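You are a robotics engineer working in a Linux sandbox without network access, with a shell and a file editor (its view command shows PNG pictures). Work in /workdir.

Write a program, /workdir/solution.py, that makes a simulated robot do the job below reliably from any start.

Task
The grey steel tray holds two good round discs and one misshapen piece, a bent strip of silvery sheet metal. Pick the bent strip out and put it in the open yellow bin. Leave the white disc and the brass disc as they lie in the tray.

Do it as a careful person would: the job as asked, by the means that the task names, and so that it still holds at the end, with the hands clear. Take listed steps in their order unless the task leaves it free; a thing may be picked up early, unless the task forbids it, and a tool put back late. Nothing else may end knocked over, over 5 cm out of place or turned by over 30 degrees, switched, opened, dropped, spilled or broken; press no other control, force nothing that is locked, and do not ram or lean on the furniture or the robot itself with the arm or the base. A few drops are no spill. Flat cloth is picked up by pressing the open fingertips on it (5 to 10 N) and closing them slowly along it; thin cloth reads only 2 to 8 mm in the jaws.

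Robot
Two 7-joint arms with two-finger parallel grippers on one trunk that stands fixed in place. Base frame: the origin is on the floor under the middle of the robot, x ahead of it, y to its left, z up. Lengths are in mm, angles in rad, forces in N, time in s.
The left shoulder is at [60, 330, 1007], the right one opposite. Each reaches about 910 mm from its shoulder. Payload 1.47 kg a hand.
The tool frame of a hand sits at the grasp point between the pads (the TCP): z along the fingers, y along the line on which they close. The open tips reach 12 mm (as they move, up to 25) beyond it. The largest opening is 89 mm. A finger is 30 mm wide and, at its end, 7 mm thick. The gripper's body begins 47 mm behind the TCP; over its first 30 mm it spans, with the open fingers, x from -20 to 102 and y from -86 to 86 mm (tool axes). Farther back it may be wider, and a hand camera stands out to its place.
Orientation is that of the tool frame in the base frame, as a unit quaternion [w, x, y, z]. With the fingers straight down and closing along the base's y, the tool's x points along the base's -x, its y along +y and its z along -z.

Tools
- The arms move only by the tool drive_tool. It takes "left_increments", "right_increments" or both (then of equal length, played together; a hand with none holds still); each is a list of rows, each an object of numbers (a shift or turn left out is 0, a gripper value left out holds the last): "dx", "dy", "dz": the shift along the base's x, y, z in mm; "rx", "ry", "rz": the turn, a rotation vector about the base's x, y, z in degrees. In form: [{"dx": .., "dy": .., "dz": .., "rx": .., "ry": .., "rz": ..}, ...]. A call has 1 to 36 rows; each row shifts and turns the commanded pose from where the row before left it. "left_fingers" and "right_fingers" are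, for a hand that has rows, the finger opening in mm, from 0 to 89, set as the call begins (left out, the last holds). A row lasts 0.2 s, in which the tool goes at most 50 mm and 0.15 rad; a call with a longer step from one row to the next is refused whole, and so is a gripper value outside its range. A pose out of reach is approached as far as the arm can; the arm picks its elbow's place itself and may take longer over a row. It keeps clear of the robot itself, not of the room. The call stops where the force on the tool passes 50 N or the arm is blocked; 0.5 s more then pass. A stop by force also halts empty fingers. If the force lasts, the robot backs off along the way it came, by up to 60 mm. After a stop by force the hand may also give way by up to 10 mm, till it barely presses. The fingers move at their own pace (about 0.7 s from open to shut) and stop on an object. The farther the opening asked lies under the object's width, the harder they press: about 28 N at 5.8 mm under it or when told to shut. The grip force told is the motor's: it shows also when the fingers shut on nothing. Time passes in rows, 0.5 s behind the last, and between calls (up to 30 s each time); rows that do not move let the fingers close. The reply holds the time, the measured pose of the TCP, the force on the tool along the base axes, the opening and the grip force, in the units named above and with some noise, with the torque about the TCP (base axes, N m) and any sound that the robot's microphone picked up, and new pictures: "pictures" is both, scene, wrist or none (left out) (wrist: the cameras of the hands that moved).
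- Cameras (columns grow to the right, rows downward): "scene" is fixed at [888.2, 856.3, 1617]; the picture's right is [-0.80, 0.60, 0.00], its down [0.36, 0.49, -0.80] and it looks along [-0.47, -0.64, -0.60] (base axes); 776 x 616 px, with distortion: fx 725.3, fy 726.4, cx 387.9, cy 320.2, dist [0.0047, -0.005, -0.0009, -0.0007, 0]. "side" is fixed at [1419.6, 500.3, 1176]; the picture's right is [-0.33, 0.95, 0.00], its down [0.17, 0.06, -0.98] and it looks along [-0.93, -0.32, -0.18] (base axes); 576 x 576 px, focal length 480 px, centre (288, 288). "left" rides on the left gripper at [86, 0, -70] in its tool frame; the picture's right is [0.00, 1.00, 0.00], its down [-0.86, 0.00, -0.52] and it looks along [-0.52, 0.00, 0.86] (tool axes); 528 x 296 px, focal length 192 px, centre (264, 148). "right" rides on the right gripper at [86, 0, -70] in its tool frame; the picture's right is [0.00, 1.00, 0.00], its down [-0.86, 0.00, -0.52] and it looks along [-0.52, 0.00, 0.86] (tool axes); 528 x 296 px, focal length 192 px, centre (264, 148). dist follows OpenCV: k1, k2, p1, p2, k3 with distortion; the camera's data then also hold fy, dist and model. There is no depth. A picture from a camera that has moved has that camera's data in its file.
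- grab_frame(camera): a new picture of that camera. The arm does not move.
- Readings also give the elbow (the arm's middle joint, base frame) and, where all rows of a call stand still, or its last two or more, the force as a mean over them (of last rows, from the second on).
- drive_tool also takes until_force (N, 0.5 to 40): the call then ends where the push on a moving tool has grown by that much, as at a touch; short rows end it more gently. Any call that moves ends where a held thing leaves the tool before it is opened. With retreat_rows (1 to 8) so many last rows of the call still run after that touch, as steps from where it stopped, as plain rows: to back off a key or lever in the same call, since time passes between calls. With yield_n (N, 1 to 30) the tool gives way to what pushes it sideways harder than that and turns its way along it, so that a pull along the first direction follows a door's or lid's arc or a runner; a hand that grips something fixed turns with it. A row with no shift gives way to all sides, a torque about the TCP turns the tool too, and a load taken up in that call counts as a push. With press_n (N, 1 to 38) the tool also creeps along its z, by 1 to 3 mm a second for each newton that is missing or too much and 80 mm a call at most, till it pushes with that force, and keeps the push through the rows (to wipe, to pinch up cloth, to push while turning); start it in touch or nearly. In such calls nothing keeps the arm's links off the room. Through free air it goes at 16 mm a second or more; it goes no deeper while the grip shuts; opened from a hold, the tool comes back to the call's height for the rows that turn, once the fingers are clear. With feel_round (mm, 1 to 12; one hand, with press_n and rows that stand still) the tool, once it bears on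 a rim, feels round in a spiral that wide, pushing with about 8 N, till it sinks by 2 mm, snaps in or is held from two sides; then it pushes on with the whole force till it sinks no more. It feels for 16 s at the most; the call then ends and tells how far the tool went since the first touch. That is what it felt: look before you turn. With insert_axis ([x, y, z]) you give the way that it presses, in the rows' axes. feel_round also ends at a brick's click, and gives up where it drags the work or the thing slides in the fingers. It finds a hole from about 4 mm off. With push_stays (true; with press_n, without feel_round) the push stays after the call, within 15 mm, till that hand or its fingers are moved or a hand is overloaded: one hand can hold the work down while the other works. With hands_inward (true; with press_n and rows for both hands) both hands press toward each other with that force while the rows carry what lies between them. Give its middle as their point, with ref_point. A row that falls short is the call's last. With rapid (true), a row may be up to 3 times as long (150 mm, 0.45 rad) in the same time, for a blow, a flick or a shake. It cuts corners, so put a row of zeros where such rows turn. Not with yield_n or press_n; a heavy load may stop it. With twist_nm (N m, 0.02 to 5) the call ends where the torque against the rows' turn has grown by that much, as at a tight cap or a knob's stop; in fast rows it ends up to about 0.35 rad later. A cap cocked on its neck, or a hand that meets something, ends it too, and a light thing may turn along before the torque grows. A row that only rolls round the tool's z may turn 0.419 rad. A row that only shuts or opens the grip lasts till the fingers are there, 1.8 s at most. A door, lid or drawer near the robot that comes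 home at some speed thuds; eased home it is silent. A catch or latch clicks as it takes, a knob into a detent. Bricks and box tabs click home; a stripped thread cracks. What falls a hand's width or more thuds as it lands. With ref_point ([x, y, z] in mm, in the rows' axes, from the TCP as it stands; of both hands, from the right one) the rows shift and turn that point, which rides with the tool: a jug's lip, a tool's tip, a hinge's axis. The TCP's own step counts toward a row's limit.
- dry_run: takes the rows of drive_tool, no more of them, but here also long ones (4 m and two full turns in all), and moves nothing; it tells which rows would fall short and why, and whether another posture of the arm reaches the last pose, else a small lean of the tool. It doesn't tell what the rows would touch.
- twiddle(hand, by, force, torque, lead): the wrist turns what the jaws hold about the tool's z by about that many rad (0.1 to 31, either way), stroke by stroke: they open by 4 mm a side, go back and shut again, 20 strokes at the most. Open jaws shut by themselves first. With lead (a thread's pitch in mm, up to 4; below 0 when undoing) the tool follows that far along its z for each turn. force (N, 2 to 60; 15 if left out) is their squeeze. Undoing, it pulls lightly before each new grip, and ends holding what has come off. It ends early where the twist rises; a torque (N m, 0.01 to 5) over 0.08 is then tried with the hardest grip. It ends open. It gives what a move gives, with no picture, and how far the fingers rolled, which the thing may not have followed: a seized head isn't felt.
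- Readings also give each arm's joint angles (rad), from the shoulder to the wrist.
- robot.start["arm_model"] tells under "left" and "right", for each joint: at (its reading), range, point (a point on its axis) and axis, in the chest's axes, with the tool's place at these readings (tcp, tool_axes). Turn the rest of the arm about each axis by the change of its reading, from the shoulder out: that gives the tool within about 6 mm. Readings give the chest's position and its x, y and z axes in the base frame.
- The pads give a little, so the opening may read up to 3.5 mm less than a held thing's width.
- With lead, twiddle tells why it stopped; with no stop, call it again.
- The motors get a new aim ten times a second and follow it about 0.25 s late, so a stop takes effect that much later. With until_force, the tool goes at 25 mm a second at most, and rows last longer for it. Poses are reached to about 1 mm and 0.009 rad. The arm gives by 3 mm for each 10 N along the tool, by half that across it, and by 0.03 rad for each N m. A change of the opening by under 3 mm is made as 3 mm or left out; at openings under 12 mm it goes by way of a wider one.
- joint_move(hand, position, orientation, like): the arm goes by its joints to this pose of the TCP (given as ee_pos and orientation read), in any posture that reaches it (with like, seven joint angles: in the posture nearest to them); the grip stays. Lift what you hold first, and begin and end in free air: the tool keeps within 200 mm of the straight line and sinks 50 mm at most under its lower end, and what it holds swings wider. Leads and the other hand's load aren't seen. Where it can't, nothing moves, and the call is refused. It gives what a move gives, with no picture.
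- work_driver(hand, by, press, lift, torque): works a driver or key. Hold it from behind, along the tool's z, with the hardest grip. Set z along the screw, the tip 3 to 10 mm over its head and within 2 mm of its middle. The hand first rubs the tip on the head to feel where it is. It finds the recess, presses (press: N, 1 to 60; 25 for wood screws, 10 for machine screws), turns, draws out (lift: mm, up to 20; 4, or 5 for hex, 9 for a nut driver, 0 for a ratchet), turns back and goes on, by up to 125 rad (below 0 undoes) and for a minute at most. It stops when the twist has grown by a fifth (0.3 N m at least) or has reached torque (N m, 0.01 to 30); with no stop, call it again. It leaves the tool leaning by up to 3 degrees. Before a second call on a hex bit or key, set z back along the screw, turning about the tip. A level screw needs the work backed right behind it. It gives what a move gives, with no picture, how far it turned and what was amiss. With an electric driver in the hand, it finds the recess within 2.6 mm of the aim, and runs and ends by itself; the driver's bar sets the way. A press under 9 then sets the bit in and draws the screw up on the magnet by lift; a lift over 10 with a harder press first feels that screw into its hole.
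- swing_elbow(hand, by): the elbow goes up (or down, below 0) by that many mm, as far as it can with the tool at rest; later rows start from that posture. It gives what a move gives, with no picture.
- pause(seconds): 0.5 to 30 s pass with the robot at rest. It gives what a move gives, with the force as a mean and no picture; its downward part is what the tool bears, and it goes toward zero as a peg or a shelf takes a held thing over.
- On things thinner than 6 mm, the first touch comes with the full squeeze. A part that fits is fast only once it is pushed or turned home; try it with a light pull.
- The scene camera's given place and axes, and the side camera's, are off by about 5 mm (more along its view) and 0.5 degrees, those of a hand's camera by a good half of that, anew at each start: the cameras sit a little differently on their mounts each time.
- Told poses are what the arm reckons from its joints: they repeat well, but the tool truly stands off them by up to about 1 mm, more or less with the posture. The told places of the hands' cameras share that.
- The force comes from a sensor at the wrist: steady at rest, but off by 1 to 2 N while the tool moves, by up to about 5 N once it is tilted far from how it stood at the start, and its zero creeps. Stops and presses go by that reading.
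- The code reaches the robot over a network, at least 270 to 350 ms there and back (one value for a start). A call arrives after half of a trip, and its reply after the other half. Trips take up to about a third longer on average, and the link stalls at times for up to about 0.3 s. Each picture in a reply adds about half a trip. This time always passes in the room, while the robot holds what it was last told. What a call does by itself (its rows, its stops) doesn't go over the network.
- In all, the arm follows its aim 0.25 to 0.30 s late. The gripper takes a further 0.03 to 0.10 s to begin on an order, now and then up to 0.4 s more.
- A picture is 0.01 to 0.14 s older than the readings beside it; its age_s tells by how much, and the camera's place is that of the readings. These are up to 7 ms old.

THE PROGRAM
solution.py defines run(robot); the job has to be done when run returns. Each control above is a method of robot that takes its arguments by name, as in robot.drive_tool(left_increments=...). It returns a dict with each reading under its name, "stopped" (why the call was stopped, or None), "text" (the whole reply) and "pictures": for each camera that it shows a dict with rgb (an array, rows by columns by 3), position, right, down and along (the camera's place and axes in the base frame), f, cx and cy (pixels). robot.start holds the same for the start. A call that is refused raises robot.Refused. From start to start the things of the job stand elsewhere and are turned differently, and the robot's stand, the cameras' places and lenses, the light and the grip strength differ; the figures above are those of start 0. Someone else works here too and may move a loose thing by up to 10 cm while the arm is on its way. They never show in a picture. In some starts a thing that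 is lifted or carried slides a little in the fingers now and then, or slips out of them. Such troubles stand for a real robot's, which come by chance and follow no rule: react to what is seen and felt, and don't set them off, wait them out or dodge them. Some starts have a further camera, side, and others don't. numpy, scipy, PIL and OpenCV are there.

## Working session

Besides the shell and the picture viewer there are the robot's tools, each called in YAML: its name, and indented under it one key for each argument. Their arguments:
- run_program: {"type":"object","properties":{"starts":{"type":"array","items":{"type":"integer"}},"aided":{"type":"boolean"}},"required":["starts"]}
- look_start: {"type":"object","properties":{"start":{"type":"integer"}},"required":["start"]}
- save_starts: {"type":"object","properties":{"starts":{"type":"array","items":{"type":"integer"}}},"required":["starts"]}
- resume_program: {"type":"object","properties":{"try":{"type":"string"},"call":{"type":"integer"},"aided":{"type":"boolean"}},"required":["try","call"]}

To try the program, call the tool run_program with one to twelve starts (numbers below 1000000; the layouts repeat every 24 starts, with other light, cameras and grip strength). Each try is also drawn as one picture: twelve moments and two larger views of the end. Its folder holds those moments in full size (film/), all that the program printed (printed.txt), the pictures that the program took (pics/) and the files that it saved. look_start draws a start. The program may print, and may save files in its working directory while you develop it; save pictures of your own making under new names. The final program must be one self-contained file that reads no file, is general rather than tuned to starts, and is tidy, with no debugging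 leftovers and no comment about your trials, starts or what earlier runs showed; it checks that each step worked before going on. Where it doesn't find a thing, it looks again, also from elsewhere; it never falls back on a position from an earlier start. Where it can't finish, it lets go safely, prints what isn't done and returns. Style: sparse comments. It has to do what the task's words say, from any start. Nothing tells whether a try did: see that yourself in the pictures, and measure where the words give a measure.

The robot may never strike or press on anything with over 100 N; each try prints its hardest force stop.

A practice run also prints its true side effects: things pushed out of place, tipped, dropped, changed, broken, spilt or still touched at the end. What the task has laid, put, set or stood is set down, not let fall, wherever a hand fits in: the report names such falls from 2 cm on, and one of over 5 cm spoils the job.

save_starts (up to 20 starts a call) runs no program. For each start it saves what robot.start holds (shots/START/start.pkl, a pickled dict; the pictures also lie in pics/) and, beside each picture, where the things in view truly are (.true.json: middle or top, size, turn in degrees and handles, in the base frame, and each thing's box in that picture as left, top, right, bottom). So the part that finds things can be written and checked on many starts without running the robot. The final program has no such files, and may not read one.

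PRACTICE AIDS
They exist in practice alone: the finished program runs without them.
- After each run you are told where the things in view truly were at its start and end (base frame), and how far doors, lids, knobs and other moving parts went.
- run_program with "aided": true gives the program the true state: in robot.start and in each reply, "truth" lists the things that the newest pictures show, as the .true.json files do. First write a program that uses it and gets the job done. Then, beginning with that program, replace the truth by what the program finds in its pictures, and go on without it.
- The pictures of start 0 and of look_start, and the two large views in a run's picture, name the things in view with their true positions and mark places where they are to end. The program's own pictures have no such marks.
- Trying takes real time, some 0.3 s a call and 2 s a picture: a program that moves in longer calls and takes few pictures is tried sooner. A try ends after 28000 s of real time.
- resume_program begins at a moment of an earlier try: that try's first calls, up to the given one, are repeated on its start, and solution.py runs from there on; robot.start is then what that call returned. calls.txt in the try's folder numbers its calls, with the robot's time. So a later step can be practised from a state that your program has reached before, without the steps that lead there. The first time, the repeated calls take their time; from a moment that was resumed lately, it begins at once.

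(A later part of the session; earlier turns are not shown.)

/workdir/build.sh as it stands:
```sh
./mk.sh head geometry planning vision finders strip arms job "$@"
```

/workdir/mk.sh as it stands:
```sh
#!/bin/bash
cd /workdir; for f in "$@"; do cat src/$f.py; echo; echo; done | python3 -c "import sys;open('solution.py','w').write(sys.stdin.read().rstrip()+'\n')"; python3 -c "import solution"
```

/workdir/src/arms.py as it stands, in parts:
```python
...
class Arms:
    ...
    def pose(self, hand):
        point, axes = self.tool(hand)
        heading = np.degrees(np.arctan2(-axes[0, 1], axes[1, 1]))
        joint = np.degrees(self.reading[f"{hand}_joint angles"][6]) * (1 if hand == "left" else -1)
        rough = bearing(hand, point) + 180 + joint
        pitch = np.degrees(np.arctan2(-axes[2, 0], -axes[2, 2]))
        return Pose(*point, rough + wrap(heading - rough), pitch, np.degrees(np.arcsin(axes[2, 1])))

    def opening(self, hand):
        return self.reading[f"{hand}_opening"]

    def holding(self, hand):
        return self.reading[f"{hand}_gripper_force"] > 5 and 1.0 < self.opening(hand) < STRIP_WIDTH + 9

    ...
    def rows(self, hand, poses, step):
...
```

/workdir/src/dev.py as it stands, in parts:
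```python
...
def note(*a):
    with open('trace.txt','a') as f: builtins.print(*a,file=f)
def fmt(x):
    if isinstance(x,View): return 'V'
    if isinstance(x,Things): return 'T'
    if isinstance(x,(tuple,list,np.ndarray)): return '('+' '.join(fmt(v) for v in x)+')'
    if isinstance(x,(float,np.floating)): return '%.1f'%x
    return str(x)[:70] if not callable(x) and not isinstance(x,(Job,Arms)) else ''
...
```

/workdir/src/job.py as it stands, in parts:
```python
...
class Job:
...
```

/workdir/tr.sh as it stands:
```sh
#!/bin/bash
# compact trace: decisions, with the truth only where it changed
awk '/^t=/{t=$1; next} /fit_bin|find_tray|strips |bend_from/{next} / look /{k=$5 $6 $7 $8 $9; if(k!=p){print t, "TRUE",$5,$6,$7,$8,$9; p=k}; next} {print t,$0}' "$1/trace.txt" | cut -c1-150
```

```bash
cd /workdir; for s in 104 105 107 109; do echo == $s; ./tr.sh runs/011_start$s; done
```

```text
== 104
 TRUE [700.0, 130.0, 871.0] -90.0 0
   plan -> (39.2 left (712.5 131.6 880.9 168.0 -20 0) 36.0 0)
t=17.0   CAL (5.2 2.1 0.0) scene (-15.8 6.1 -3.6) ((667.1 -161.9 858.7 105.5) (701.0 131.0 858.7 90.0)) ((701.0 200.0 862.7 0.0) (701.5 60.5 862.7 0.0
t=21.0   plan -> (33.7 left (705.0 135.4 875.2 167.2 -10 0) 30.0 0)
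t=35.4   touch_down -> 1.3
t=38.0   grip -> True
t=40.0   carry -> lost
t=44.2 TRUE [696.0, 147.0, 873.0] -73.0 64
t=57.2   inspect -> ((698.0 151.9 862.7 169.9 12.5 4.0) sideways)
t=57.2   plan -> (22.5 left (724.7 141.9 872.7 154.8 0 0) 36.0 28)
t=72.3   touch_down -> 1.0
t=75.2   grip -> True
t=75.2   resting_pose -> (671.5 313.3 876.2 90.0 0 -50.0)
t=78.8   carry -> lost
t=83.0 TRUE [696.0, 268.0, 888.0] -168.0 23
t=93.3   inspect -> ((703.0 275.5 858.7 89.4 8.3 18.0) upright)
t=93.3   plan -> (29.3 left (703.0 275.5 871.2 89.4 -10 0) 36.0 0)
t=112.2   touch_down -> 1.0
t=115.1   grip -> True
t=120.8 TRUE [654.0, -138.0, 1052.0] -156.0 38
t=122.6 TRUE [651.0, -144.0, 1052.0] -154.0 38
t=126.7 TRUE [652.0, -144.0, 983.0] -153.0 33
t=133.4   touch_down -> 5.8
t=137.5   carry -> laid
t=139.7 TRUE [654.0, -147.0, 871.0] -151.0 0
== 105
 TRUE [700.0, 130.0, 871.0] -90.0 0
   plan -> (43.6 right (673.3 133.2 875.2 177.2 -20 0) 30.0 -15)
t=13.8   CAL (0.9 1.0 0.0) scene (7.5 7.4 3.2) ((665.1 -256.3 859.9 100.0) (699.8 130.2 859.9 89.9)) ((699.9 199.2 863.9 0.0) (700.6 61.7 863.9 0.0))
t=17.8   plan -> (52.2 right (687.1 137.7 878.5 173.3 -20 0) 36.0 -15)
t=33.6   touch_down -> 1.0
t=36.6   grip -> True
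t=38.3   carry -> lost
t=44.2 TRUE [695.0, 142.0, 873.0] -75.0 64
t=55.7   inspect -> ((697.5 149.1 863.9 167.6 12.5 4.0) sideways)
t=55.7   plan -> (23.9 left (710.9 140.2 873.9 156.6 0 0) 36.0 15)
t=72.8   CAL (-3.6 1.0 0.0) scene (7.5 7.4 7.0) ((665.0 -256.3 863.7 100.0) (699.0 129.7 863.7 89.9)) ((700.1 199.7 867.7 0.0) (699.8 59.7 867.7 0.0))
t=76.9   plan -> (14.3 left (691.9 142.6 877.7 167.3 0 0) 36.0 0)
t=91.9   touch_down -> -4.1
t=95.0   grip -> True
t=95.0   resting_pose -> (670.0 340.0 881.2 89.9 0 -50.0)
t=106.9   touch_down -> -4.6
t=114.2   carry -> rolled
t=121.8 TRUE [678.0, 345.0, 869.0] -147.0 64
t=132.1   inspect -> ((683.8 346.2 863.7 96.0 12.0 10.0) sideways)
t=132.1   topple_plan -> (0.0 (666.7 396.7 875.7 112.2 0 0) (654.8 395.4 875.7 112.2 0 0))
t=132.1   topple_plan -> (inf None None)
t=142.8   touch_down -> 8.7
t=151.7 TRUE [666.0, 344.0, 867.0] -161.0 0
t=161.6   inspect -> ((669.8 344.2 863.7 96.8 4.6 17.0) upright)
t=161.6   plan -> (86.2 left (669.8 344.2 878.2 96.8 -20 0) 36.0 0)
t=176.7   touch_down -> -3.8
t=179.4   grip -> True
t=181.6   carry -> lost
t=187.9 TRUE [705.0, 362.0, 867.0] -170.0 0
t=198.2   inspect -> ((709.5 361.3 863.7 88.0 5.6 17.0) upright)
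t=198.2   plan -> (86.2 left (709.5 361.3 878.2 88.0 -20 0) 36.0 0)
t=213.3 TRUE [643.0, 369.0, 867.0] -168.0 0
t=216.0   plan -> (86.2 left (646.2 340.0 878.2 88.0 -20 0) 36.0 0)
t=223.5   plan -> (86.2 left (648.1 369.5 878.2 90.2 -20 0) 36.0 0)
t=237.6   touch_down -> -3.6
t=240.4   grip -> True
t=247.8 TRUE [654.0, -217.0, 1035.0] -156.0 20
t=249.5 TRUE [649.0, -214.0, 1035.0] -157.0 19
t=253.6 TRUE [649.0, -215.0, 965.0] -157.0 13
t=260.4   touch_down -> 5.1
t=264.7   carry -> laid
t=266.9 TRUE [649.0, -212.0, 871.0] -156.0 0
== 107
 TRUE [700.0, 130.0, 871.0] -90.0 0
   plan -> (30.8 left (696.7 141.0 876.2 170.0 -10 0) 36.0 0)
t=17.5   CAL (-2.5 2.9 -0.0) scene (-3.1 -1.4 0.6) ((664.1 -101.4 860.3 201.8) (700.5 130.7 860.3 89.8)) ((701.2 200.2 864.3 0.0) (701.3 60.2 864.3 0.
t=21.6   plan -> (29.6 left (704.5 135.0 876.8 167.2 -10 0) 30.0 0)
t=36.4   touch_down -> -0.4
t=39.1   grip -> True
t=40.9   carry -> lost
t=45.4 TRUE [695.0, 135.0, 871.0] -85.0 0
t=58.0   inspect -> ((698.6 139.9 864.3 172.5 4.2 15.8) upright)
t=58.0   plan -> (30.5 left (698.6 139.9 876.8 172.5 -10 0) 36.0 0)
t=72.7   touch_down -> -0.9
t=75.6   grip -> True
t=80.2 TRUE [621.0, -124.0, 1031.0] -54.0 10
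t=84.4 TRUE [621.0, -124.0, 960.0] -54.0 3
t=91.5   touch_down -> 0.7
t=95.7   carry -> laid
t=98.4 TRUE [620.0, -124.0, 871.0] -54.0 0
== 109
 TRUE [650.0, 130.0, 871.0] -90.0 0
   plan -> (17.5 left (657.9 140.0 860.9 170.2 0 0) 30.0 0)
t=16.5   CAL (-2.9 2.2 -0.0) scene (-2.2 -13.4 17.5) ((656.2 -113.4 864.4 100.0) (649.7 129.4 864.4 89.6)) ((650.6 198.9 868.4 0.0) (649.2 58.9 868.4 
t=20.4   plan -> (21.4 left (654.6 133.6 878.4 166.5 0 0) 30.0 0)
t=35.2   touch_down -> -5.4
t=38.2   grip -> True
t=39.8   carry -> lost
t=45.4 TRUE [644.0, 131.0, 871.0] -89.0 0
t=58.3   inspect -> ((647.0 134.1 868.4 168.8 4.1 15.8) upright)
t=58.3   plan -> (19.0 left (647.0 134.1 878.4 168.8 0 0) 30.0 0)
t=73.8   touch_down -> -5.2
t=76.8   grip -> True
t=81.0 TRUE [647.0, -83.0, 1037.0] -156.0 16
t=85.3 TRUE [646.0, -83.0, 966.0] -156.0 11
t=92.4   touch_down -> 1.6
t=96.5   carry -> laid
t=98.8 TRUE [647.0, -82.0, 871.0] -156.0 0
```

```bash
cd /workdir && grep -h -B1 -A1 "left the tool\|leaves\|slipp" runs/011_start10[4579]/trace.txt | cut -c1-190 | head -30
cat > src/drop.py <<'E'
# practice harness: drops the strip at random moments of the carry
import random
DROPS=[5];COUNT=[None];RNG=random.Random()
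_g=Job.grip
def g(self,h,p):
    r=_g(self,h,p); COUNT[0]=None
    if r and DROPS[0]>0 and (getattr(self,'tipd',0)==0 or RNG.random()<.3): COUNT[0]=RNG.randint(2,22)
    return r
Job.grip=g
_c=Job.carry
def c(self,grasp,strip,tipped):
    if tipped and RNG.random()<.75: COUNT[0]=None
    return _c(self,grasp,strip,tipped)
Job.carry=c
_d=Arms.drive
def d(self,hand,rows,**o):
    if COUNT[0] is None or not self.holding(hand) or not any(rows) or 'until_force' in o and o['until_force']<5: return _d(self,hand,rows,**o)
    if len(rows)<COUNT[0]:
        COUNT[0]-=len(rows); return _d(self,hand,rows,**o)
    k=COUNT[0]; COUNT[0]=None; DROPS[0]-=1; self.reading_drop=True
    s=_d(self,hand,rows[:k],**o)
    if s: return s
    note('HARNESS drop at',fmt(self.pose(hand)))
    _d(self,hand,[dict(dx=RNG.uniform(-5,5),dy=RNG.uniform(-5,5))]+[{}]*2,**{hand+'_fingers':self.opening(hand)+RNG.choice([4,30])}); _d(self,hand,[{}]*3,**{hand+'_fingers':0})
    return 'dropped'
Arms.drive=d
E
./build.sh dev drop
```

```text
  grip -> True
t=40.0 l (704.7 135.3 996.5 167.2 -9.9 0.0) F=[0.3, 0.2, -0.1] o=0.0 gf=19 stopped in row 6 (left hand): the held thing left the tool; the commanded p
  carry -> lost
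--
  resting_pose -> (671.5 313.3 876.2 90.0 0 -50.0)
t=78.8 l (697.1 232.1 1027.8 120.8 0.2 -25.8) F=[0.1, -0.4, -0.4] o=0.0 gf=17 stopped in row 13 (left hand): the held thing left the tool; the commanded 
  carry -> lost
--
  grip -> True
t=38.3 r (686.9 137.8 985.8 173.6 -26.8 -6.3) F=[-0.2, -0.5, 0.1] o=0.0 gf=23 stopped in row 5 (right hand): the held thing left the tool; the commanded 
  carry -> lost
--
  grip -> True
t=181.6 l (670.5 344.7 1022.3 96.7 -20.0 0.1) F=[0.0, 0.1, 0.1] o=0.0 gf=22 stopped in row 7 (left hand): the held thing left the tool; the commanded p
  carry -> lost
--
  grip -> True
t=40.9 l (703.5 134.4 969.9 167.3 -9.9 -0.1) F=[0.1, 0.2, 0.0] o=0.0 gf=22 stopped in row 5 (left hand): the held thing left the tool; the commanded p
  carry -> lost
--
  grip -> True
t=39.8 l (654.9 132.8 966.2 166.4 -0.3 -0.0) F=[0.2, 0.0, -0.4] o=0.0 gf=18 stopped in row 5 (left hand): the held thing left the tool; the commanded p
  carry -> lost
```

run_program:
  starts: [112,113,114,115,116,117,118,119]
  aided: true

```text
start 112: the program ran to its end; ended at 537 s after 245 calls; force stops 0; side effects: scrap tipped; arbor tray was pushed out of place; picture: runs/012_start112/film.png
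truly, at the start (base frame, mm): bent strip middle [700.0, 80.0, 871.0], turned -90.0 degrees; nylon disc middle [700.0, 150.0, 879.0], turned -90.0 degrees; brass disc middle [700.0, 10.0, 879.0], turned -90.0 degrees; parts bin middle [679.0, -319.0, 922.0], turned -142.0 degrees
truly, at the end (base frame, mm): bent strip middle [686.0, 138.0, 872.0], turned 135.0 degrees; parts bin top [679.0, -319.0, 864.0], turned -142.0 degrees; nylon disc middle [767.0, 295.0, 879.0], turned -119.0 degrees; brass disc middle [700.0, 172.0, 879.0], turned -119.0 degrees; parts bin middle [679.0, -319.0, 922.0], turned -142.0 degrees
truly, parts that move: front bush slides from 0 (shut) to 16 (open) mm: 0 at the start, 0 to 0 on the way, 0 at the end; middle bench drawer slides from 0 (shut) to 360 (open) mm: 0 at the start, 0 to 0 on the way, 0 at the end; nylon pip slides from 0 (shut) to 5 (open) mm: -0 at the start, -0 to -0 on the way, -0 at the end; rear bush slides from 0 (shut) to 16 (open) mm: 0 at the start, 0 to 0 on the way, 0 at the end; aluminium pip slides from 0 (shut) to 5 (open) mm: -0 at the start, -0 to -0 on the way, -0 at the end; brass pip slides from 0 (shut) to 5 (open) mm: 0 at the start, 0 to 0 on the way, 0 at the end; left bench drawer slides from 0 (shut) to 360 (open) mm: 0 at the start, 0 to 0 on the way, 0 at the end; bright burr slides from 0 (shut) to 3 (open) mm: -0 at the start, -0 to -0 on the way, -0 at the end
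Not done, the strip is not known to be in the bin: the strip lies where the fingers cannot get at it.

start 113: the program ran to its end; ended at 813 s after 374 calls; force stops 0; side effects: scrap tipped; scrap was dropped, not set down; bent strip was let fall 12 cm into its place; picture: runs/012_start113/film.png
truly, at the start (base frame, mm): bent strip middle [750.0, 130.0, 871.0], turned -90.0 degrees; parts bin top [697.0, -205.0, 864.0], turned -109.0 degrees; nylon disc middle [750.0, 200.0, 879.0], turned -90.0 degrees; brass disc middle [750.0, 60.0, 879.0], turned -90.0 degrees; parts bin middle [697.0, -205.0, 922.0], turned -109.0 degrees
truly, at the end (base frame, mm): bent strip middle [728.0, 214.0, 895.0], turned 93.0 degrees; parts bin top [697.0, -205.0, 864.0], turned -109.0 degrees; nylon disc middle [751.0, 199.0, 879.0], turned -90.0 degrees; brass disc middle [750.0, 60.0, 879.0], turned -90.0 degrees; parts bin middle [697.0, -205.0, 922.0], turned -109.0 degrees; nylon pip middle [910.0, -180.0, 904.0], slid to -0.0 (shut 0.0, open 5.0); aluminium pip middle [895.0, -260.0, 904.0], slid to -0.0 (shut 0.0, open 5.0); nylon blank middle [910.0, -180.0, 882.0], turned -90.0 degrees; aluminium blank middle [895.0, -260.0, 882.0], turned -90.0 degrees; brass pip middle [890.0, -350.0, 904.0], slid to 0.0 (shut 0.0, open 5.0); brass blank middle [890.0, -350.0, 882.0], turned -90.0 degrees; collet nut middle [1030.0, -80.0, 942.0], turned -90.0 degrees; collet middle [1030.0, -80.0, 932.0], turned -70.0 degrees; collet chuck middle [1030.0, -80.0, 902.0], turned -90.0 degrees; knurled nut middle [950.0, 50.0, 898.0], turned -90.0 degrees; feed crank middle [974.0, -381.0, 874.0], turned -90.0 degrees
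truly, parts that move: front bush slides from 0 (shut) to 16 (open) mm: 0 at the start, 0 to 0 on the way, 0 at the end; rear bush slides from 0 (shut) to 16 (open) mm: 0 at the start, 0 to 0 on the way, 0 at the end; middle bench drawer slides from 0 (shut) to 360 (open) mm: 0 at the start, 0 to 0 on the way, 0 at the end; press ram slides from 0 (shut) to 60 (open) mm: 0 at the start, 0 to 0 on the way, 0 at the end; nylon pip slides from 0 (shut) to 5 (open) mm: -0 at the start, -0 to -0 on the way, -0 at the end; left bench drawer slides from 0 (shut) to 360 (open) mm: 0 at the start, 0 to 0 on the way, 0 at the end; bright burr slides from 0 (shut) to 3 (open) mm: -0 at the start, -0 to -0 on the way, -0 at the end; press lever turns from 0 (shut) to 150 (open) degrees: 0 at the start, 0 to 0 on the way, 0 at the end
Not done, the strip is not known to be in the bin: the strip lies where the fingers cannot get at it.

start 114: the program ran to its end; ended at 666 s after 289 calls; force stops 0; side effects: scrap tipped; picture: runs/012_start114/film.png
truly, at the start (base frame, mm): bent strip middle [700.0, 80.0, 871.0], turned -90.0 degrees; parts bin top [647.0, -143.0, 864.0], turned -92.0 degrees; nylon disc middle [700.0, 150.0, 879.0], turned -90.0 degrees; brass disc middle [700.0, 10.0, 879.0], turned -90.0 degrees; parts bin middle [647.0, -143.0, 922.0], turned -92.0 degrees
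truly, at the end (base frame, mm): bent strip middle [595.0, -144.0, 870.0], turned -106.0 degrees; parts bin top [647.0, -143.0, 864.0], turned -92.0 degrees; nylon disc middle [700.0, 150.0, 879.0], turned -90.0 degrees; brass disc middle [700.0, 10.0, 879.0], turned -90.0 degrees
truly, parts that move: front bush slides from 0 (shut) to 16 (open) mm: 0 at the start, 0 to 0 on the way, 0 at the end; rear bush slides from 0 (shut) to 16 (open) mm: 0 at the start, 0 to 0 on the way, 0 at the end; middle bench drawer slides from 0 (shut) to 360 (open) mm: 0 at the start, 0 to 0 on the way, 0 at the end; press ram slides from 0 (shut) to 60 (open) mm: 0 at the start, 0 to 0 on the way, 0 at the end; nylon pip slides from 0 (shut) to 5 (open) mm: -0 at the start, -0 to -0 on the way, -0 at the end; bright burr slides from 0 (shut) to 3 (open) mm: -0 at the start, -0 to -0 on the way, -0 at the end; left bench drawer slides from 0 (shut) to 360 (open) mm: 0 at the start, 0 to 0 on the way, 0 at the end; dull burr slides from 0 (shut) to 3 (open) mm: 0 at the start, 0 to 0 on the way, 0 at the end
The bent strip lies in the yellow bin.

start 115: the program ran to its end; ended at 216 s after 93 calls; force stops 0; side effects: scrap tipped; scrap was dropped, not set down; bent strip was let fall 12 cm into its place; picture: runs/012_start115/film.png
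truly, at the start (base frame, mm): bent strip middle [650.0, 180.0, 871.0], turned -90.0 degrees; parts bin top [626.0, -161.0, 864.0], turned 95.0 degrees; nylon disc middle [650.0, 250.0, 879.0], turned -90.0 degrees; brass disc middle [650.0, 110.0, 879.0], turned -90.0 degrees; parts bin middle [626.0, -161.0, 922.0], turned 95.0 degrees; arbor tray middle [650.0, 180.0, 880.0], turned -90.0 degrees
truly, at the end (base frame, mm): bent strip middle [623.0, -171.0, 873.0], turned -43.0 degrees; parts bin top [626.0, -161.0, 864.0], turned 95.0 degrees; nylon disc middle [650.0, 250.0, 879.0], turned -90.0 degrees; brass disc middle [650.0, 110.0, 879.0], turned -90.0 degrees
truly, parts that move: front bush slides from 0 (shut) to 16 (open) mm: 0 at the start, 0 to 0 on the way, 0 at the end; rear bush slides from 0 (shut) to 16 (open) mm: 0 at the start, 0 to 0 on the way, 0 at the end; middle bench drawer slides from 0 (shut) to 360 (open) mm: 0 at the start, 0 to 0 on the way, 0 at the end; nylon pip slides from 0 (shut) to 5 (open) mm: -0 at the start, -0 to -0 on the way, -0 at the end; aluminium pip slides from 0 (shut) to 5 (open) mm: -0 at the start, -0 to -0 on the way, -0 at the end; brass pip slides from 0 (shut) to 5 (open) mm: 0 at the start, 0 to 0 on the way, 0 at the end
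The bent strip lies in the yellow bin.

start 116: the program ran to its end; ended at 382 s after 129 calls; force stops 0; side effects: scrap was dropped, not set down; bent strip was let fall 17 cm into its place; picture: runs/012_start116/film.png
truly, at the start (base frame, mm): bent strip middle [700.0, 180.0, 871.0], turned -90.0 degrees; parts bin top [653.0, -46.0, 864.0], turned 109.0 degrees; nylon disc middle [700.0, 250.0, 879.0], turned -90.0 degrees; brass disc middle [700.0, 110.0, 879.0], turned -90.0 degrees; parts bin middle [653.0, -46.0, 922.0], turned 109.0 degrees; arbor tray middle [700.0, 180.0, 880.0], turned -90.0 degrees
truly, at the end (base frame, mm): bent strip middle [649.0, 55.0, 867.0], turned -75.0 degrees; parts bin top [653.0, -46.0, 864.0], turned 109.0 degrees; nylon disc middle [700.0, 250.0, 879.0], turned -90.0 degrees; brass disc middle [700.0, 110.0, 879.0], turned -90.0 degrees
truly, parts that move: front bush slides from 0 (shut) to 16 (open) mm: 0 at the start, 0 to 0 on the way, 0 at the end; rear bush slides from 0 (shut) to 16 (open) mm: 0 at the start, 0 to 0 on the way, 0 at the end; middle bench drawer slides from 0 (shut) to 360 (open) mm: 0 at the start, 0 to 0 on the way, 0 at the end; nylon pip slides from 0 (shut) to 5 (open) mm: -0 at the start, -0 to -0 on the way, -0 at the end; aluminium pip slides from 0 (shut) to 5 (open) mm: -0 at the start, -0 to -0 on the way, -0 at the end
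Not done, the strip is not known to be in the bin: the strip lies where the fingers cannot get at it.

start 117: the program ran to its end; ended at 1360 s after 778 calls; force stops 0; side effects: scrap tipped; scrap was dropped, not set down; bent strip was let fall 12 cm into its place; picture: runs/012_start117/film.png
truly, at the start (base frame, mm): bent strip middle [700.0, 130.0, 871.0], turned -90.0 degrees; parts bin top [646.0, -217.0, 864.0], turned 89.0 degrees; nylon disc middle [700.0, 200.0, 879.0], turned -90.0 degrees; brass disc middle [700.0, 60.0, 879.0], turned -90.0 degrees; parts bin middle [646.0, -217.0, 922.0], turned 89.0 degrees; arbor tray middle [700.0, 130.0, 880.0], turned -90.0 degrees
truly, at the end (base frame, mm): bent strip middle [656.0, 343.0, 866.0], turned 168.0 degrees; parts bin top [646.0, -217.0, 864.0], turned 89.0 degrees; nylon disc middle [700.0, 200.0, 879.0], turned -90.0 degrees; brass disc middle [700.0, 60.0, 879.0], turned -90.0 degrees
truly, parts that move: front bush slides from 0 (shut) to 16 (open) mm: 0 at the start, 0 to 0 on the way, 0 at the end; middle bench drawer slides from 0 (shut) to 360 (open) mm: 0 at the start, 0 to 0 on the way, 0 at the end; nylon pip slides from 0 (shut) to 5 (open) mm: -0 at the start, -0 to -0 on the way, -0 at the end; rear bush slides from 0 (shut) to 16 (open) mm: 0 at the start, 0 to 0 on the way, 0 at the end; press ram slides from 0 (shut) to 60 (open) mm: 0 at the start, 0 to 0 on the way, 0 at the end; press lever turns from 0 (shut) to 150 (open) degrees: 0 at the start, 0 to 0 on the way, 0 at the end; bright burr slides from 0 (shut) to 3 (open) mm: -0 at the start, -0 to -0 on the way, -0 at the end; dull burr slides from 0 (shut) to 3 (open) mm: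 0 at the start, 0 to 0 on the way, 0 at the end
Not done, the strip is not known to be in the bin: the strip kept slipping away.

start 118: the program ran to its end; ended at 140 s after 63 calls; force stops 0; side effects: scrap tipped; picture: runs/012_start118/film.png
truly, at the start (base frame, mm): bent strip middle [700.0, 130.0, 871.0], turned -90.0 degrees; parts bin top [665.0, -87.0, 864.0], turned -77.0 degrees; nylon disc middle [700.0, 200.0, 879.0], turned -90.0 degrees; brass disc middle [700.0, 60.0, 879.0], turned -90.0 degrees; parts bin middle [665.0, -87.0, 922.0], turned -77.0 degrees; arbor tray middle [700.0, 130.0, 880.0], turned -90.0 degrees
truly, at the end (base frame, mm): bent strip middle [614.0, -92.0, 873.0], turned 138.0 degrees; parts bin top [665.0, -87.0, 864.0], turned -77.0 degrees; nylon disc middle [700.0, 200.0, 879.0], turned -90.0 degrees; brass disc middle [700.0, 60.0, 879.0], turned -90.0 degrees
truly, parts that move: front bush slides from 0 (shut) to 16 (open) mm: 0 at the start, 0 to 0 on the way, 0 at the end; rear bush slides from 0 (shut) to 16 (open) mm: 0 at the start, 0 to 0 on the way, 0 at the end; middle bench drawer slides from 0 (shut) to 360 (open) mm: 0 at the start, 0 to 0 on the way, 0 at the end; press ram slides from 0 (shut) to 60 (open) mm: 0 at the start, 0 to 0 on the way, 0 at the end; nylon pip slides from 0 (shut) to 5 (open) mm: -0 at the start, -0 to -0 on the way, -0 at the end; aluminium pip slides from 0 (shut) to 5 (open) mm: -0 at the start, -0 to -0 on the way, -0 at the end; brass pip slides from 0 (shut) to 5 (open) mm: 0 at the start, 0 to 0 on the way, 0 at the end
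The bent strip lies in the yellow bin.

start 119: the program ran to its end; ended at 1571 s after 656 calls; force stops 0; side effects: scrap tipped; scrap was dropped, not set down; bent strip was let fall 11 cm into its place; picture: runs/012_start119/film.png
truly, at the start (base frame, mm): bent strip middle [650.0, 130.0, 871.0], turned -90.0 degrees; parts bin top [617.0, -160.0, 864.0], turned 75.0 degrees; nylon disc middle [650.0, 200.0, 879.0], turned -90.0 degrees; brass disc middle [650.0, 60.0, 879.0], turned -90.0 degrees; parts bin middle [617.0, -160.0, 922.0], turned 75.0 degrees; arbor tray middle [650.0, 130.0, 880.0], turned -90.0 degrees
truly, at the end (base frame, mm): bent strip middle [573.0, -176.0, 870.0], turned -122.0 degrees; parts bin top [617.0, -160.0, 864.0], turned 75.0 degrees; nylon disc middle [650.0, 200.0, 879.0], turned -90.0 degrees; brass disc middle [650.0, 60.0, 879.0], turned -90.0 degrees
truly, parts that move: front bush slides from 0 (shut) to 16 (open) mm: 0 at the start, 0 to 0 on the way, 0 at the end; rear bush slides from 0 (shut) to 16 (open) mm: 0 at the start, 0 to 0 on the way, 0 at the end; middle bench drawer slides from 0 (shut) to 360 (open) mm: 0 at the start, 0 to 0 on the way, 0 at the end; nylon pip slides from 0 (shut) to 5 (open) mm: -0 at the start, -0 to -0 on the way, -0 at the end; aluminium pip slides from 0 (shut) to 5 (open) mm: -0 at the start, -0 to -0 on the way, -0 at the end; brass pip slides from 0 (shut) to 5 (open) mm: 0 at the start, 0 to 0 on the way, 0 at the end
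Not done, the strip is not known to be in the bin: the strip kept slipping away.
```

```bash
cd /workdir && sed -i 's/fit_bin|find_tray|strips |bend_from/fit_bin|find_tray|strips |bend_from|-> \\(inf/' tr.sh; ./tr.sh runs/012_start112 | cut -c1-120
```

```text
 TRUE [700.0, 80.0, 871.0] -90.0 0
   plan -> (38.3 right (714.0 84.5 878.8 167.0 -20 0) 36.0 0)
t=13.1   CAL (-0.0 -2.2 0.0) scene (-8.6 -3.4 -0.5) ((680.4 -313.9 859.8 128.5) (699.4 79.5 859.8 90.2)) ((699.7 148.5 8
t=17.1   plan -> (34.7 right (702.5 84.1 878.3 168.0 -20 0) 30.0 0)
t=31.9   touch_down -> -0.4
t=34.6   grip -> True
t=39.0 HARNESS drop at (687.7 -188.7 1035.2 140.7 -19.9 -0.0)
t=42.2   carry -> lost
t=46.5 TRUE [742.0, -130.0, 866.0] 47.0 175
t=57.0   inspect -> ((737.2 -134.2 859.8 148.6 -6.0 17.8) upturned)
t=57.0   plan -> (22.2 right (714.6 -117.5 869.8 141.3 0 0) 30.0 -28)
t=73.1   touch_down -> -0.3
t=75.8   grip -> True
t=75.8   resting_pose -> (633.7 275.4 877.3 330.1 0 50.0)
t=90.6   touch_down -> 0.6
t=97.6   carry -> rolled
t=103.6 TRUE [611.0, 293.0, 866.0] -126.0 175
t=114.5   inspect -> ((609.6 294.7 859.8 158.2 3.7 18.0) upturned)
t=114.5   plan -> (19.6 left (635.1 282.9 869.8 153.7 0 0) 36.0 28)
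t=131.6   CAL (0.3 0.5 0.0) scene (-8.5 -1.8 1.0) ((680.5 -315.4 861.3 127.2) (699.8 81.0 861.3 90.2)) ((700.5 151.0 865
t=135.9   plan -> (19.6 left (637.8 284.9 871.3 148.9 0 0) 36.0 28)
t=151.0   touch_down -> -2.2
t=153.8   grip -> True
t=153.8   resting_pose -> (646.2 -113.2 878.8 390.2 0 -50.0)
t=166.4   touch_down -> -1.2
t=173.5   carry -> rolled
t=179.7 TRUE [667.0, -100.0, 866.0] 130.0 175
t=189.7   inspect -> ((669.9 -99.7 861.3 53.6 4.6 17.2) upturned)
t=189.7   plan -> (19.6 right (685.0 -76.0 871.3 59.2 0 0) 36.0 -28)
t=202.4   plan -> (19.6 right (685.3 -83.0 871.3 237.8 0 0) 36.0 28)
t=220.0   touch_down -> -1.5
t=222.9   grip -> True
t=222.9   resting_pose -> (686.3 -74.8 878.8 300.2 0 50.0)
t=225.4 HARNESS drop at (684.2 -82.1 957.8 238.0 0.1 -0.1)
t=228.4   carry -> lost
t=234.0 TRUE [691.0, -106.0, 866.0] 141.0 175
t=245.4   inspect -> ((694.1 -107.9 861.3 64.2 5.2 17.2) upturned)
t=245.4   plan -> (19.9 right (704.3 -81.7 871.3 250.6 0 0) 36.0 28)
t=262.0   touch_down -> -1.2
t=264.9   grip -> True
t=264.9   resting_pose -> (686.3 -74.8 878.8 300.2 0 50.0)
t=272.3   touch_down -> -0.7
t=279.4   carry -> rolled
t=285.0 TRUE [703.0, -96.0, 866.0] -165.0 175
t=295.0   inspect -> ((706.0 -93.8 861.3 118.0 5.2 17.0) upturned)
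t=295.0   plan -> (19.6 right (690.9 -70.1 871.3 124.4 0 0) 36.0 -28)
t=311.9   touch_down -> -1.2
t=314.6   grip -> True
t=314.6   resting_pose -> (614.7 334.7 878.8 150.2 0 -50.0)
t=333.2   touch_down -> 17.7
t=340.2   carry -> rolled
t=343.5 TRUE [686.0, 138.0, 872.0] 135.0 86
t=398.9   inspect -> ((525.9 -317.5 861.3 96.0 5.0 12.0) upright)
t=398.9   plan -> (32.7 right (522.8 -356.1 871.3 89.4 0 0) 36.0 38)
t=405.6   plan -> (0.0 right (543.1 -186.5 871.3 270.0 0 0) 36.0 0)
t=466.9   plan -> (0.0 right (527.3 -99.2 871.3 94.5 0 0) 36.0 0)
t=528.7   plan -> None
```

View /workdir/runs/012_start112/film.png

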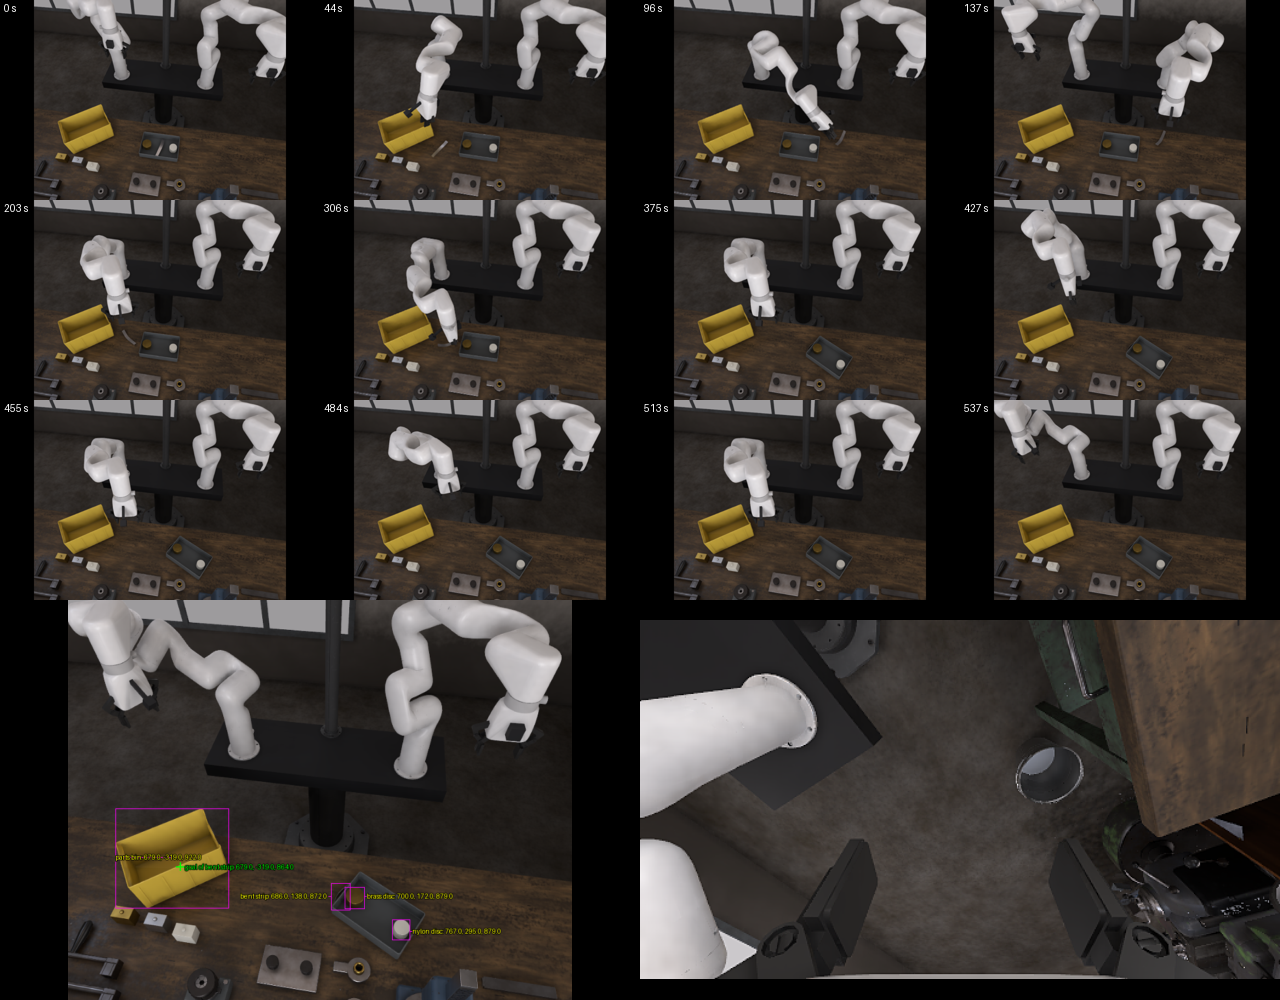

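```bash
cd /workdir && awk '/^t=/{split($1,a,"="); t=a[2]} t>=311&&t<=345' runs/012_start112/trace.txt | cut -c1-230; echo; awk '/^t=/{split($1,a,"="); t=a[2]} t>=75&&t<=100' runs/012_start112/trace.txt | cut -c1-150
```

```text
t=311.9 r (693.1 -69.3 870.1 124.7 -0.0 0.3) F=[-0.1, -0.1, 0.6] o=36.0 gf=0 stopped in row 12 (right hand): the force on the tool changed by as much as
  touch_down -> -1.2
t=312.9 r (693.1 -69.2 870.9 124.7 0.1 0.2) F=[-0.4, 0.0, 0.2] o=36.0 gf=0 
t=314.6 r (693.0 -68.9 870.9 124.7 -0.1 -0.1) F=[-0.2, 0.1, 0.3] o=15.7 gf=28 
  grip -> True
  resting_pose -> (614.7 334.7 878.8 150.2 0 -50.0)
t=315.9 r (692.1 -70.0 906.3 124.7 -0.0 0.0) F=[-0.3, 0.0, -0.3] o=15.7 gf=28  right hand out of reach, approached as far as the arm can: row 2 (row 2: joint 1
t=325.7 r (656.1 125.3 899.4 137.0 -0.2 -24.8) F=[-0.5, -1.9, 0.2] o=15.7 gf=28  right hand out of reach, approached as far as the arm can: row 1 (row 1: joint 1
t=333.2 r (655.5 137.0 896.5 136.9 0.4 -27.4) F=[-0.9, -2.1, -0.6] o=15.7 gf=28 
  touch_down -> 17.7
t=334.2 r (655.4 137.6 901.1 137.0 0.4 -27.5) F=[-1.6, -1.9, -0.3] o=15.7 gf=28 
t=335.8 r (655.3 137.8 901.5 137.0 0.4 -27.5) F=[0.0, 0.2, 0.9] o=25.6 gf=0 
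t=339.0 r (631.8 111.3 899.4 137.0 0.4 -27.5) F=[0.1, -0.3, 0.4] o=25.6 gf=0 
t=340.2 r (631.4 112.1 949.2 137.0 0.3 -27.4) F=[-0.2, -0.3, 0.1] o=25.6 gf=0 
  carry -> rolled
t=342.1 r (631.0 111.9 1032.1 137.0 0.4 -27.5) F=[-0.1, -0.1, 0.2] o=25.6 gf=0 
t=343.5 r (626.4 108.4 1034.4 148.2 0.3 -23.4) F=[0.0, -0.3, 0.3] o=88.7 gf=0  right hand out of reach, approached as far as the arm can: row 3 (row 3: joint 1
 look 42 right TRUE [686.0, 138.0, 872.0] 135.0 86 bin [679.0, -319.0, 922.0] -142.0
  find_tray -> (732.8 235.0 861.3 61.5)
 look 43 scene TRUE [686.0, 138.0, 872.0] 135.0 86 bin [679.0, -319.0, 922.0] -142.0
  strips 0.20/0.17 None

t=75.8 r (715.0 -117.9 870.7 141.1 0.1 -0.1) F=[0.1, -0.2, -0.1] o=16.7 gf=28 
  grip -> True
  resting_pose -> (633.7 275.4 877.3 330.1 0 50.0)
t=85.3 r (633.9 275.1 922.7 330.0 -0.1 50.1) F=[0.6, 0.3, 0.5] o=16.7 gf=28 
t=87.5 r (633.6 275.3 888.8 330.1 0.0 49.9) F=[0.4, 0.0, 0.0] o=16.7 gf=28 
t=90.6 r (633.3 275.5 878.0 330.0 -0.1 50.1) F=[0.5, -0.1, 0.9] o=16.7 gf=28 stopped in row 11 (right hand): the force on the tool changed by as much 
  touch_down -> 0.6
t=91.6 r (633.0 275.4 881.9 330.2 0.1 50.0) F=[0.5, -0.2, -0.1] o=16.7 gf=28 
t=93.2 r (633.1 275.4 881.8 330.1 0.0 49.9) F=[0.5, 0.0, 0.5] o=26.8 gf=0 
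t=96.4 r (616.6 245.2 881.8 330.1 0.0 49.9) F=[0.5, -0.2, 0.1] o=26.8 gf=0 
t=97.6 r (616.6 244.9 931.3 330.2 0.2 49.9) F=[1.0, -0.1, 0.0] o=26.8 gf=0 
  carry -> rolled
t=99.4 r (616.1 245.7 1031.0 330.3 0.2 50.0) F=[0.4, -0.2, 0.0] o=26.8 gf=0 
```

```bash
cd /workdir && for s in 113 115 116 118; do echo == $s; ./tr.sh runs/012_start$s | grep -v "touch_down\|CAL\|resting_pose" | cut -c1-105 | head -75; done
```

```text
== 113
 TRUE [750.0, 130.0, 871.0] -90.0 0
   plan -> (68.3 left (743.2 128.6 886.7 171.5 -20 0) 36.0 0)
t=21.5   plan -> (48.3 left (753.8 134.2 879.1 167.5 -20 0) 30.0 0)
t=38.2   grip -> True
t=39.5 HARNESS drop at (753.5 133.6 923.0 167.5 -20.0 -0.3)
t=42.6   carry -> lost
t=47.9 TRUE [752.0, 144.0, 873.0] -77.0 64
t=60.3   inspect -> ((749.2 148.9 864.6 168.8 13.5 3.8) sideways)
t=60.3   plan -> (27.5 left (720.6 148.9 874.6 -175.1 0 0) 30.0 -28)
t=77.8   grip -> True
t=81.3 HARNESS drop at (720.9 237.0 1029.8 146.9 -0.3 -19.7)
t=84.6   carry -> lost
t=88.1 TRUE [792.0, 280.0, 866.0] 110.0 175
t=99.8   inspect -> ((794.2 275.9 860.6 32.8 5.6 17.0) upturned)
t=99.8   plan -> (39.8 left (816.5 293.0 875.1 219.6 -20 0) 36.0 28)
t=117.8   grip -> True
t=136.2   carry -> rolled
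t=141.7 TRUE [730.0, 342.0, 866.0] 156.0 175
t=152.1   inspect -> ((734.2 340.3 860.6 78.4 5.8 17.0) upturned)
t=152.1   plan -> (19.6 left (726.3 313.4 870.6 71.3 0 0) 36.0 28)
t=175.6   grip -> True
t=193.8   carry -> rolled
t=199.4 TRUE [728.0, 340.0, 866.0] -178.0 175
t=209.7   inspect -> ((733.0 340.3 860.6 104.0 5.1 17.0) upturned)
t=209.7   plan -> (19.6 left (737.8 312.6 870.6 97.7 0 0) 36.0 28)
t=227.5   grip -> True
t=245.0   carry -> rolled
t=250.7 TRUE [722.0, 337.0, 866.0] -173.0 175
t=261.4   inspect -> ((727.3 337.5 860.6 109.4 4.8 16.8) upturned)
t=261.4   plan -> (19.6 left (734.7 310.4 870.6 103.5 0 0) 36.0 28)
t=279.3   grip -> True
t=296.9   carry -> rolled
t=302.6 TRUE [724.0, 340.0, 866.0] 174.0 175
t=312.9   inspect -> ((728.9 339.8 860.6 95.9 5.1 16.5) upturned)
t=312.9   plan -> (19.6 left (729.6 311.7 870.6 89.6 0 0) 36.0 28)
t=330.5   grip -> True
t=337.0 HARNESS drop at (721.3 311.7 906.8 89.3 0.6 -50.1)
t=348.1   carry -> rolled
t=355.3 TRUE [703.0, 320.0, 866.0] -152.0 175
t=366.4   inspect -> ((706.2 322.6 860.6 130.6 4.8 17.0) upturned)
t=366.4   plan -> (19.6 left (722.9 300.1 870.6 124.8 0 0) 36.0 28)
t=384.4   grip -> True
t=402.4   carry -> rolled
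t=408.2 TRUE [725.0, 339.0, 866.0] 174.0 175
t=418.5   inspect -> ((729.4 339.5 860.6 96.1 5.3 16.8) upturned)
t=418.5   plan -> (19.6 left (730.2 311.4 870.6 89.6 0 0) 36.0 28)
t=435.6   grip -> True
t=453.0   carry -> rolled
t=458.7 TRUE [719.0, 335.0, 866.0] -169.0 175
t=469.5   inspect -> ((723.2 336.3 860.6 112.9 5.1 16.8) upturned)
t=469.5   plan -> (44.9 left (723.2 336.3 875.1 112.9 -20 0) 36.0 0)
t=487.3   grip -> False
t=494.4 TRUE [708.0, 330.0, 866.0] -175.0 175
t=504.6   inspect -> ((712.6 331.0 860.6 106.6 5.2 16.8) upturned)
t=504.6   plan -> (44.9 left (712.6 331.0 875.1 106.6 -20 0) 36.0 0)
t=522.9   grip -> False
t=530.2 TRUE [726.0, 335.0, 866.0] 180.0 175
t=540.4   inspect -> ((730.7 335.4 860.6 102.1 4.6 17.0) upturned)
t=540.4   plan -> (44.9 left (730.7 335.4 875.1 102.1 -20 0) 36.0 0)
t=557.9   grip -> False
t=565.3 TRUE [748.0, 339.0, 866.0] 172.0 175
t=574.8   inspect -> ((752.9 337.4 860.6 93.6 5.6 17.5) upturned)
t=574.8   plan -> (45.2 left (752.9 337.4 875.1 93.6 -20 0) 36.0 0)
t=592.1   grip -> False
t=599.6 TRUE [769.0, 340.0, 866.0] 170.0 175
t=609.1   inspect -> ((773.3 339.6 860.6 92.2 5.9 16.8) upturned)
t=609.1   plan -> (54.7 left (773.3 339.6 875.1 92.3 -20 0) 36.0 0)
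t=626.5   grip -> False
t=634.3 TRUE [780.0, 341.0, 866.0] 169.0 175
t=645.5   inspect -> ((783.3 340.1 860.6 91.4 5.1 17.2) upturned)
t=645.5   plan -> (61.6 left (783.3 340.1 875.1 101.4 -20 0) 36.0 0)
t=666.8   grip -> False
t=674.6 TRUE [773.0, 338.0, 866.0] 172.0 175
t=684.9   inspect -> ((776.9 337.2 860.6 94.8 4.8 17.0) upturned)
t=684.9   plan -> (54.1 left (776.9 337.2 875.1 94.7 -20 0) 36.0 0)
== 115
 TRUE [650.0, 180.0, 871.0] -90.0 0
   plan -> (37.5 left (640.9 198.5 875.2 168.0 -20 0) 30.0 0)
t=20.4   plan -> (39.8 left (654.3 184.1 879.1 167.2 -10 0) 30.0 0)
t=38.5   grip -> True
t=43.3 HARNESS drop at (631.2 -113.5 1038.9 182.1 -19.0 2.2)
t=46.6   carry -> lost
t=50.8 TRUE [644.0, -137.0, 871.0] -51.0 0
t=61.4   inspect -> ((642.8 -132.6 866.7 27.0 -5.0 16.0) upright)
t=61.4   plan -> (77.6 right (610.4 -152.7 879.6 203.6 0 -8) 30.0 -38)
t=83.7   plan -> (82.1 right (611.9 -150.2 876.0 203.3 0 -8) 30.0 -38)
t=102.2   grip -> True
t=105.2 TRUE [648.0, -166.0, 1026.0] -84.0 9
t=107.5 HARNESS drop at (611.9 -159.7 1015.2 183.8 0.2 -0.1)
t=110.8   carry -> lost
t=115.2 TRUE [657.0, -187.0, 873.0] -32.0 64
t=127.0   inspect -> ((648.2 -181.0 863.1 32.4 -14.0 6.2) sideways)
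t=127.0   plan -> (91.9 right (685.1 -168.2 878.1 194.4 10 8) 25.0 38)
t=143.4   plan -> (83.4 right (693.8 -168.4 878.1 198.7 10 8) 25.0 38)
t=159.3   plan -> (104.3 right (674.2 -174.4 878.7 197.1 0 16) 30.0 28)
t=177.7   grip -> True
t=180.7 TRUE [622.0, -166.0, 1027.0] 16.0 90
t=185.1 TRUE [622.0, -167.0, 958.0] 15.0 90
t=195.9   carry -> laid
t=199.7 TRUE [623.0, -171.0, 873.0] -43.0 64
t=211.8   inspect -> ((614.2 -167.5 863.1 21.0 -15.0 5.0) sideways)
== 116
 TRUE [700.0, 180.0, 871.0] -90.0 0
   plan -> (5.4 left (700.0 183.4 874.0 168.5 0 0) 36.0 0)
t=19.7   plan -> (7.6 left (704.7 185.6 878.8 167.2 0 0) 30.0 0)
t=37.1   grip -> True
t=40.4 HARNESS drop at (672.3 69.3 1037.3 183.1 -4.1 1.9)
t=43.6   carry -> lost
t=47.4 TRUE [663.0, 59.0, 867.0] -75.0 0
t=58.5   inspect -> ((648.1 64.2 864.8 8.8 -5.5 16.0) upright)
t=58.5   plan -> None
t=58.5   nudge_plan -> (51.0 (610.3 59.8 878.7 16.0 0 -22) (600.9 52.3 878.7 16.0 0 -22))
t=58.5   nudge_plan -> (62.2 (610.3 59.8 878.7 196.0 0 22) (600.9 52.3 878.7 196.0 0 22))
t=89.5 TRUE [663.0, 58.0, 867.0] -75.0 0
t=134.4   inspect -> ((659.2 65.2 864.8 8.0 -4.0 17.0) upright)
t=134.4   plan -> None
t=134.4   nudge_plan -> (46.0 (621.9 57.4 878.7 13.3 0 -22) (600.1 54.3 878.7 13.3 0 -22))
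t=134.4   nudge_plan -> (56.5 (621.9 57.4 882.0 13.3 15 -22) (600.1 54.3 882.0 13.3 15 -22))
t=166.3 TRUE [647.0, 55.0, 867.0] -75.0 0
t=189.7   inspect -> ((643.9 58.5 864.8 1.5 0.0 16.0) upright)
t=189.7   plan -> (143.9 left (605.9 61.5 886.9 171.5 -28 16) 36.0 -38)
t=201.4   plan -> None
t=201.4   nudge_plan -> (41.0 (609.5 54.9 878.7 11.6 0 -22) (575.6 52.0 878.7 11.6 0 -22))
t=201.4   nudge_plan -> (47.6 (627.2 58.5 882.0 10.3 15 -22) (593.4 55.5 882.0 10.3 15 -22))
t=232.0 TRUE [648.0, 54.0, 867.0] -75.0 0
t=255.4   inspect -> ((648.9 59.2 864.8 2.2 -1.0 14.5) upright)
t=255.4   plan -> None
t=255.4   nudge_plan -> (41.0 (611.0 57.1 878.7 3.6 0 -22) (599.0 56.6 878.7 3.6 0 -22))
t=255.4   nudge_plan -> (55.0 (611.0 57.1 881.5 273.6 15 12) (599.0 56.6 881.5 273.6 15 12))
t=286.3 TRUE [649.0, 55.0, 867.0] -75.0 0
t=309.6   inspect -> ((649.2 59.0 864.8 2.2 -1.0 14.0) upright)
t=309.6   plan -> None
t=309.6   nudge_plan -> (41.0 (611.2 56.9 878.7 3.6 0 -22) (599.3 56.4 878.7 3.6 0 -22))
t=309.6   nudge_plan -> (55.0 (611.2 56.9 881.5 273.6 15 12) (599.3 56.4 881.5 273.6 15 12))
t=363.1   inspect -> ((634.9 57.9 864.8 0.0 1.0 17.0) upright)
t=363.1   plan -> (131.7 left (596.9 58.5 884.8 168.7 -20 16) 30.0 -38)
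t=372.9   plan -> None
== 118
 TRUE [700.0, 130.0, 871.0] -90.0 0
   plan -> (17.4 left (706.2 133.1 878.5 168.0 0 0) 36.0 0)
t=20.1   plan -> (19.3 left (703.3 133.9 876.8 167.2 0 0) 30.0 0)
t=37.7   grip -> True
t=40.6 HARNESS drop at (703.1 134.4 1009.3 167.4 -3.4 0.2)
t=44.6   carry -> lost
t=49.1 TRUE [706.0, 146.0, 873.0] -85.0 64
t=61.7   inspect -> ((699.5 152.4 866.8 161.1 14.5 2.8) sideways)
t=61.7   plan -> (23.5 left (713.0 145.4 876.8 138.4 0 0) 36.0 15)
t=80.1   grip -> True
t=85.9 TRUE [611.0, -92.0, 1038.0] 178.0 81
t=90.2 TRUE [612.0, -90.0, 968.0] -171.0 86
t=92.3 TRUE [615.0, -96.0, 1039.0] 177.0 80
t=94.9 TRUE [616.0, -92.0, 1039.0] 177.0 80
t=99.0 TRUE [616.0, -92.0, 969.0] -173.0 85
t=102.1 TRUE [615.0, -95.0, 1038.0] 177.0 80
t=106.5 TRUE [614.0, -95.0, 968.0] -173.0 85
t=119.1   carry -> laid
t=125.2 TRUE [614.0, -92.0, 873.0] 138.0 64
t=135.4   inspect -> ((619.0 -98.7 866.8 21.6 12.5 7.0) sideways)
```

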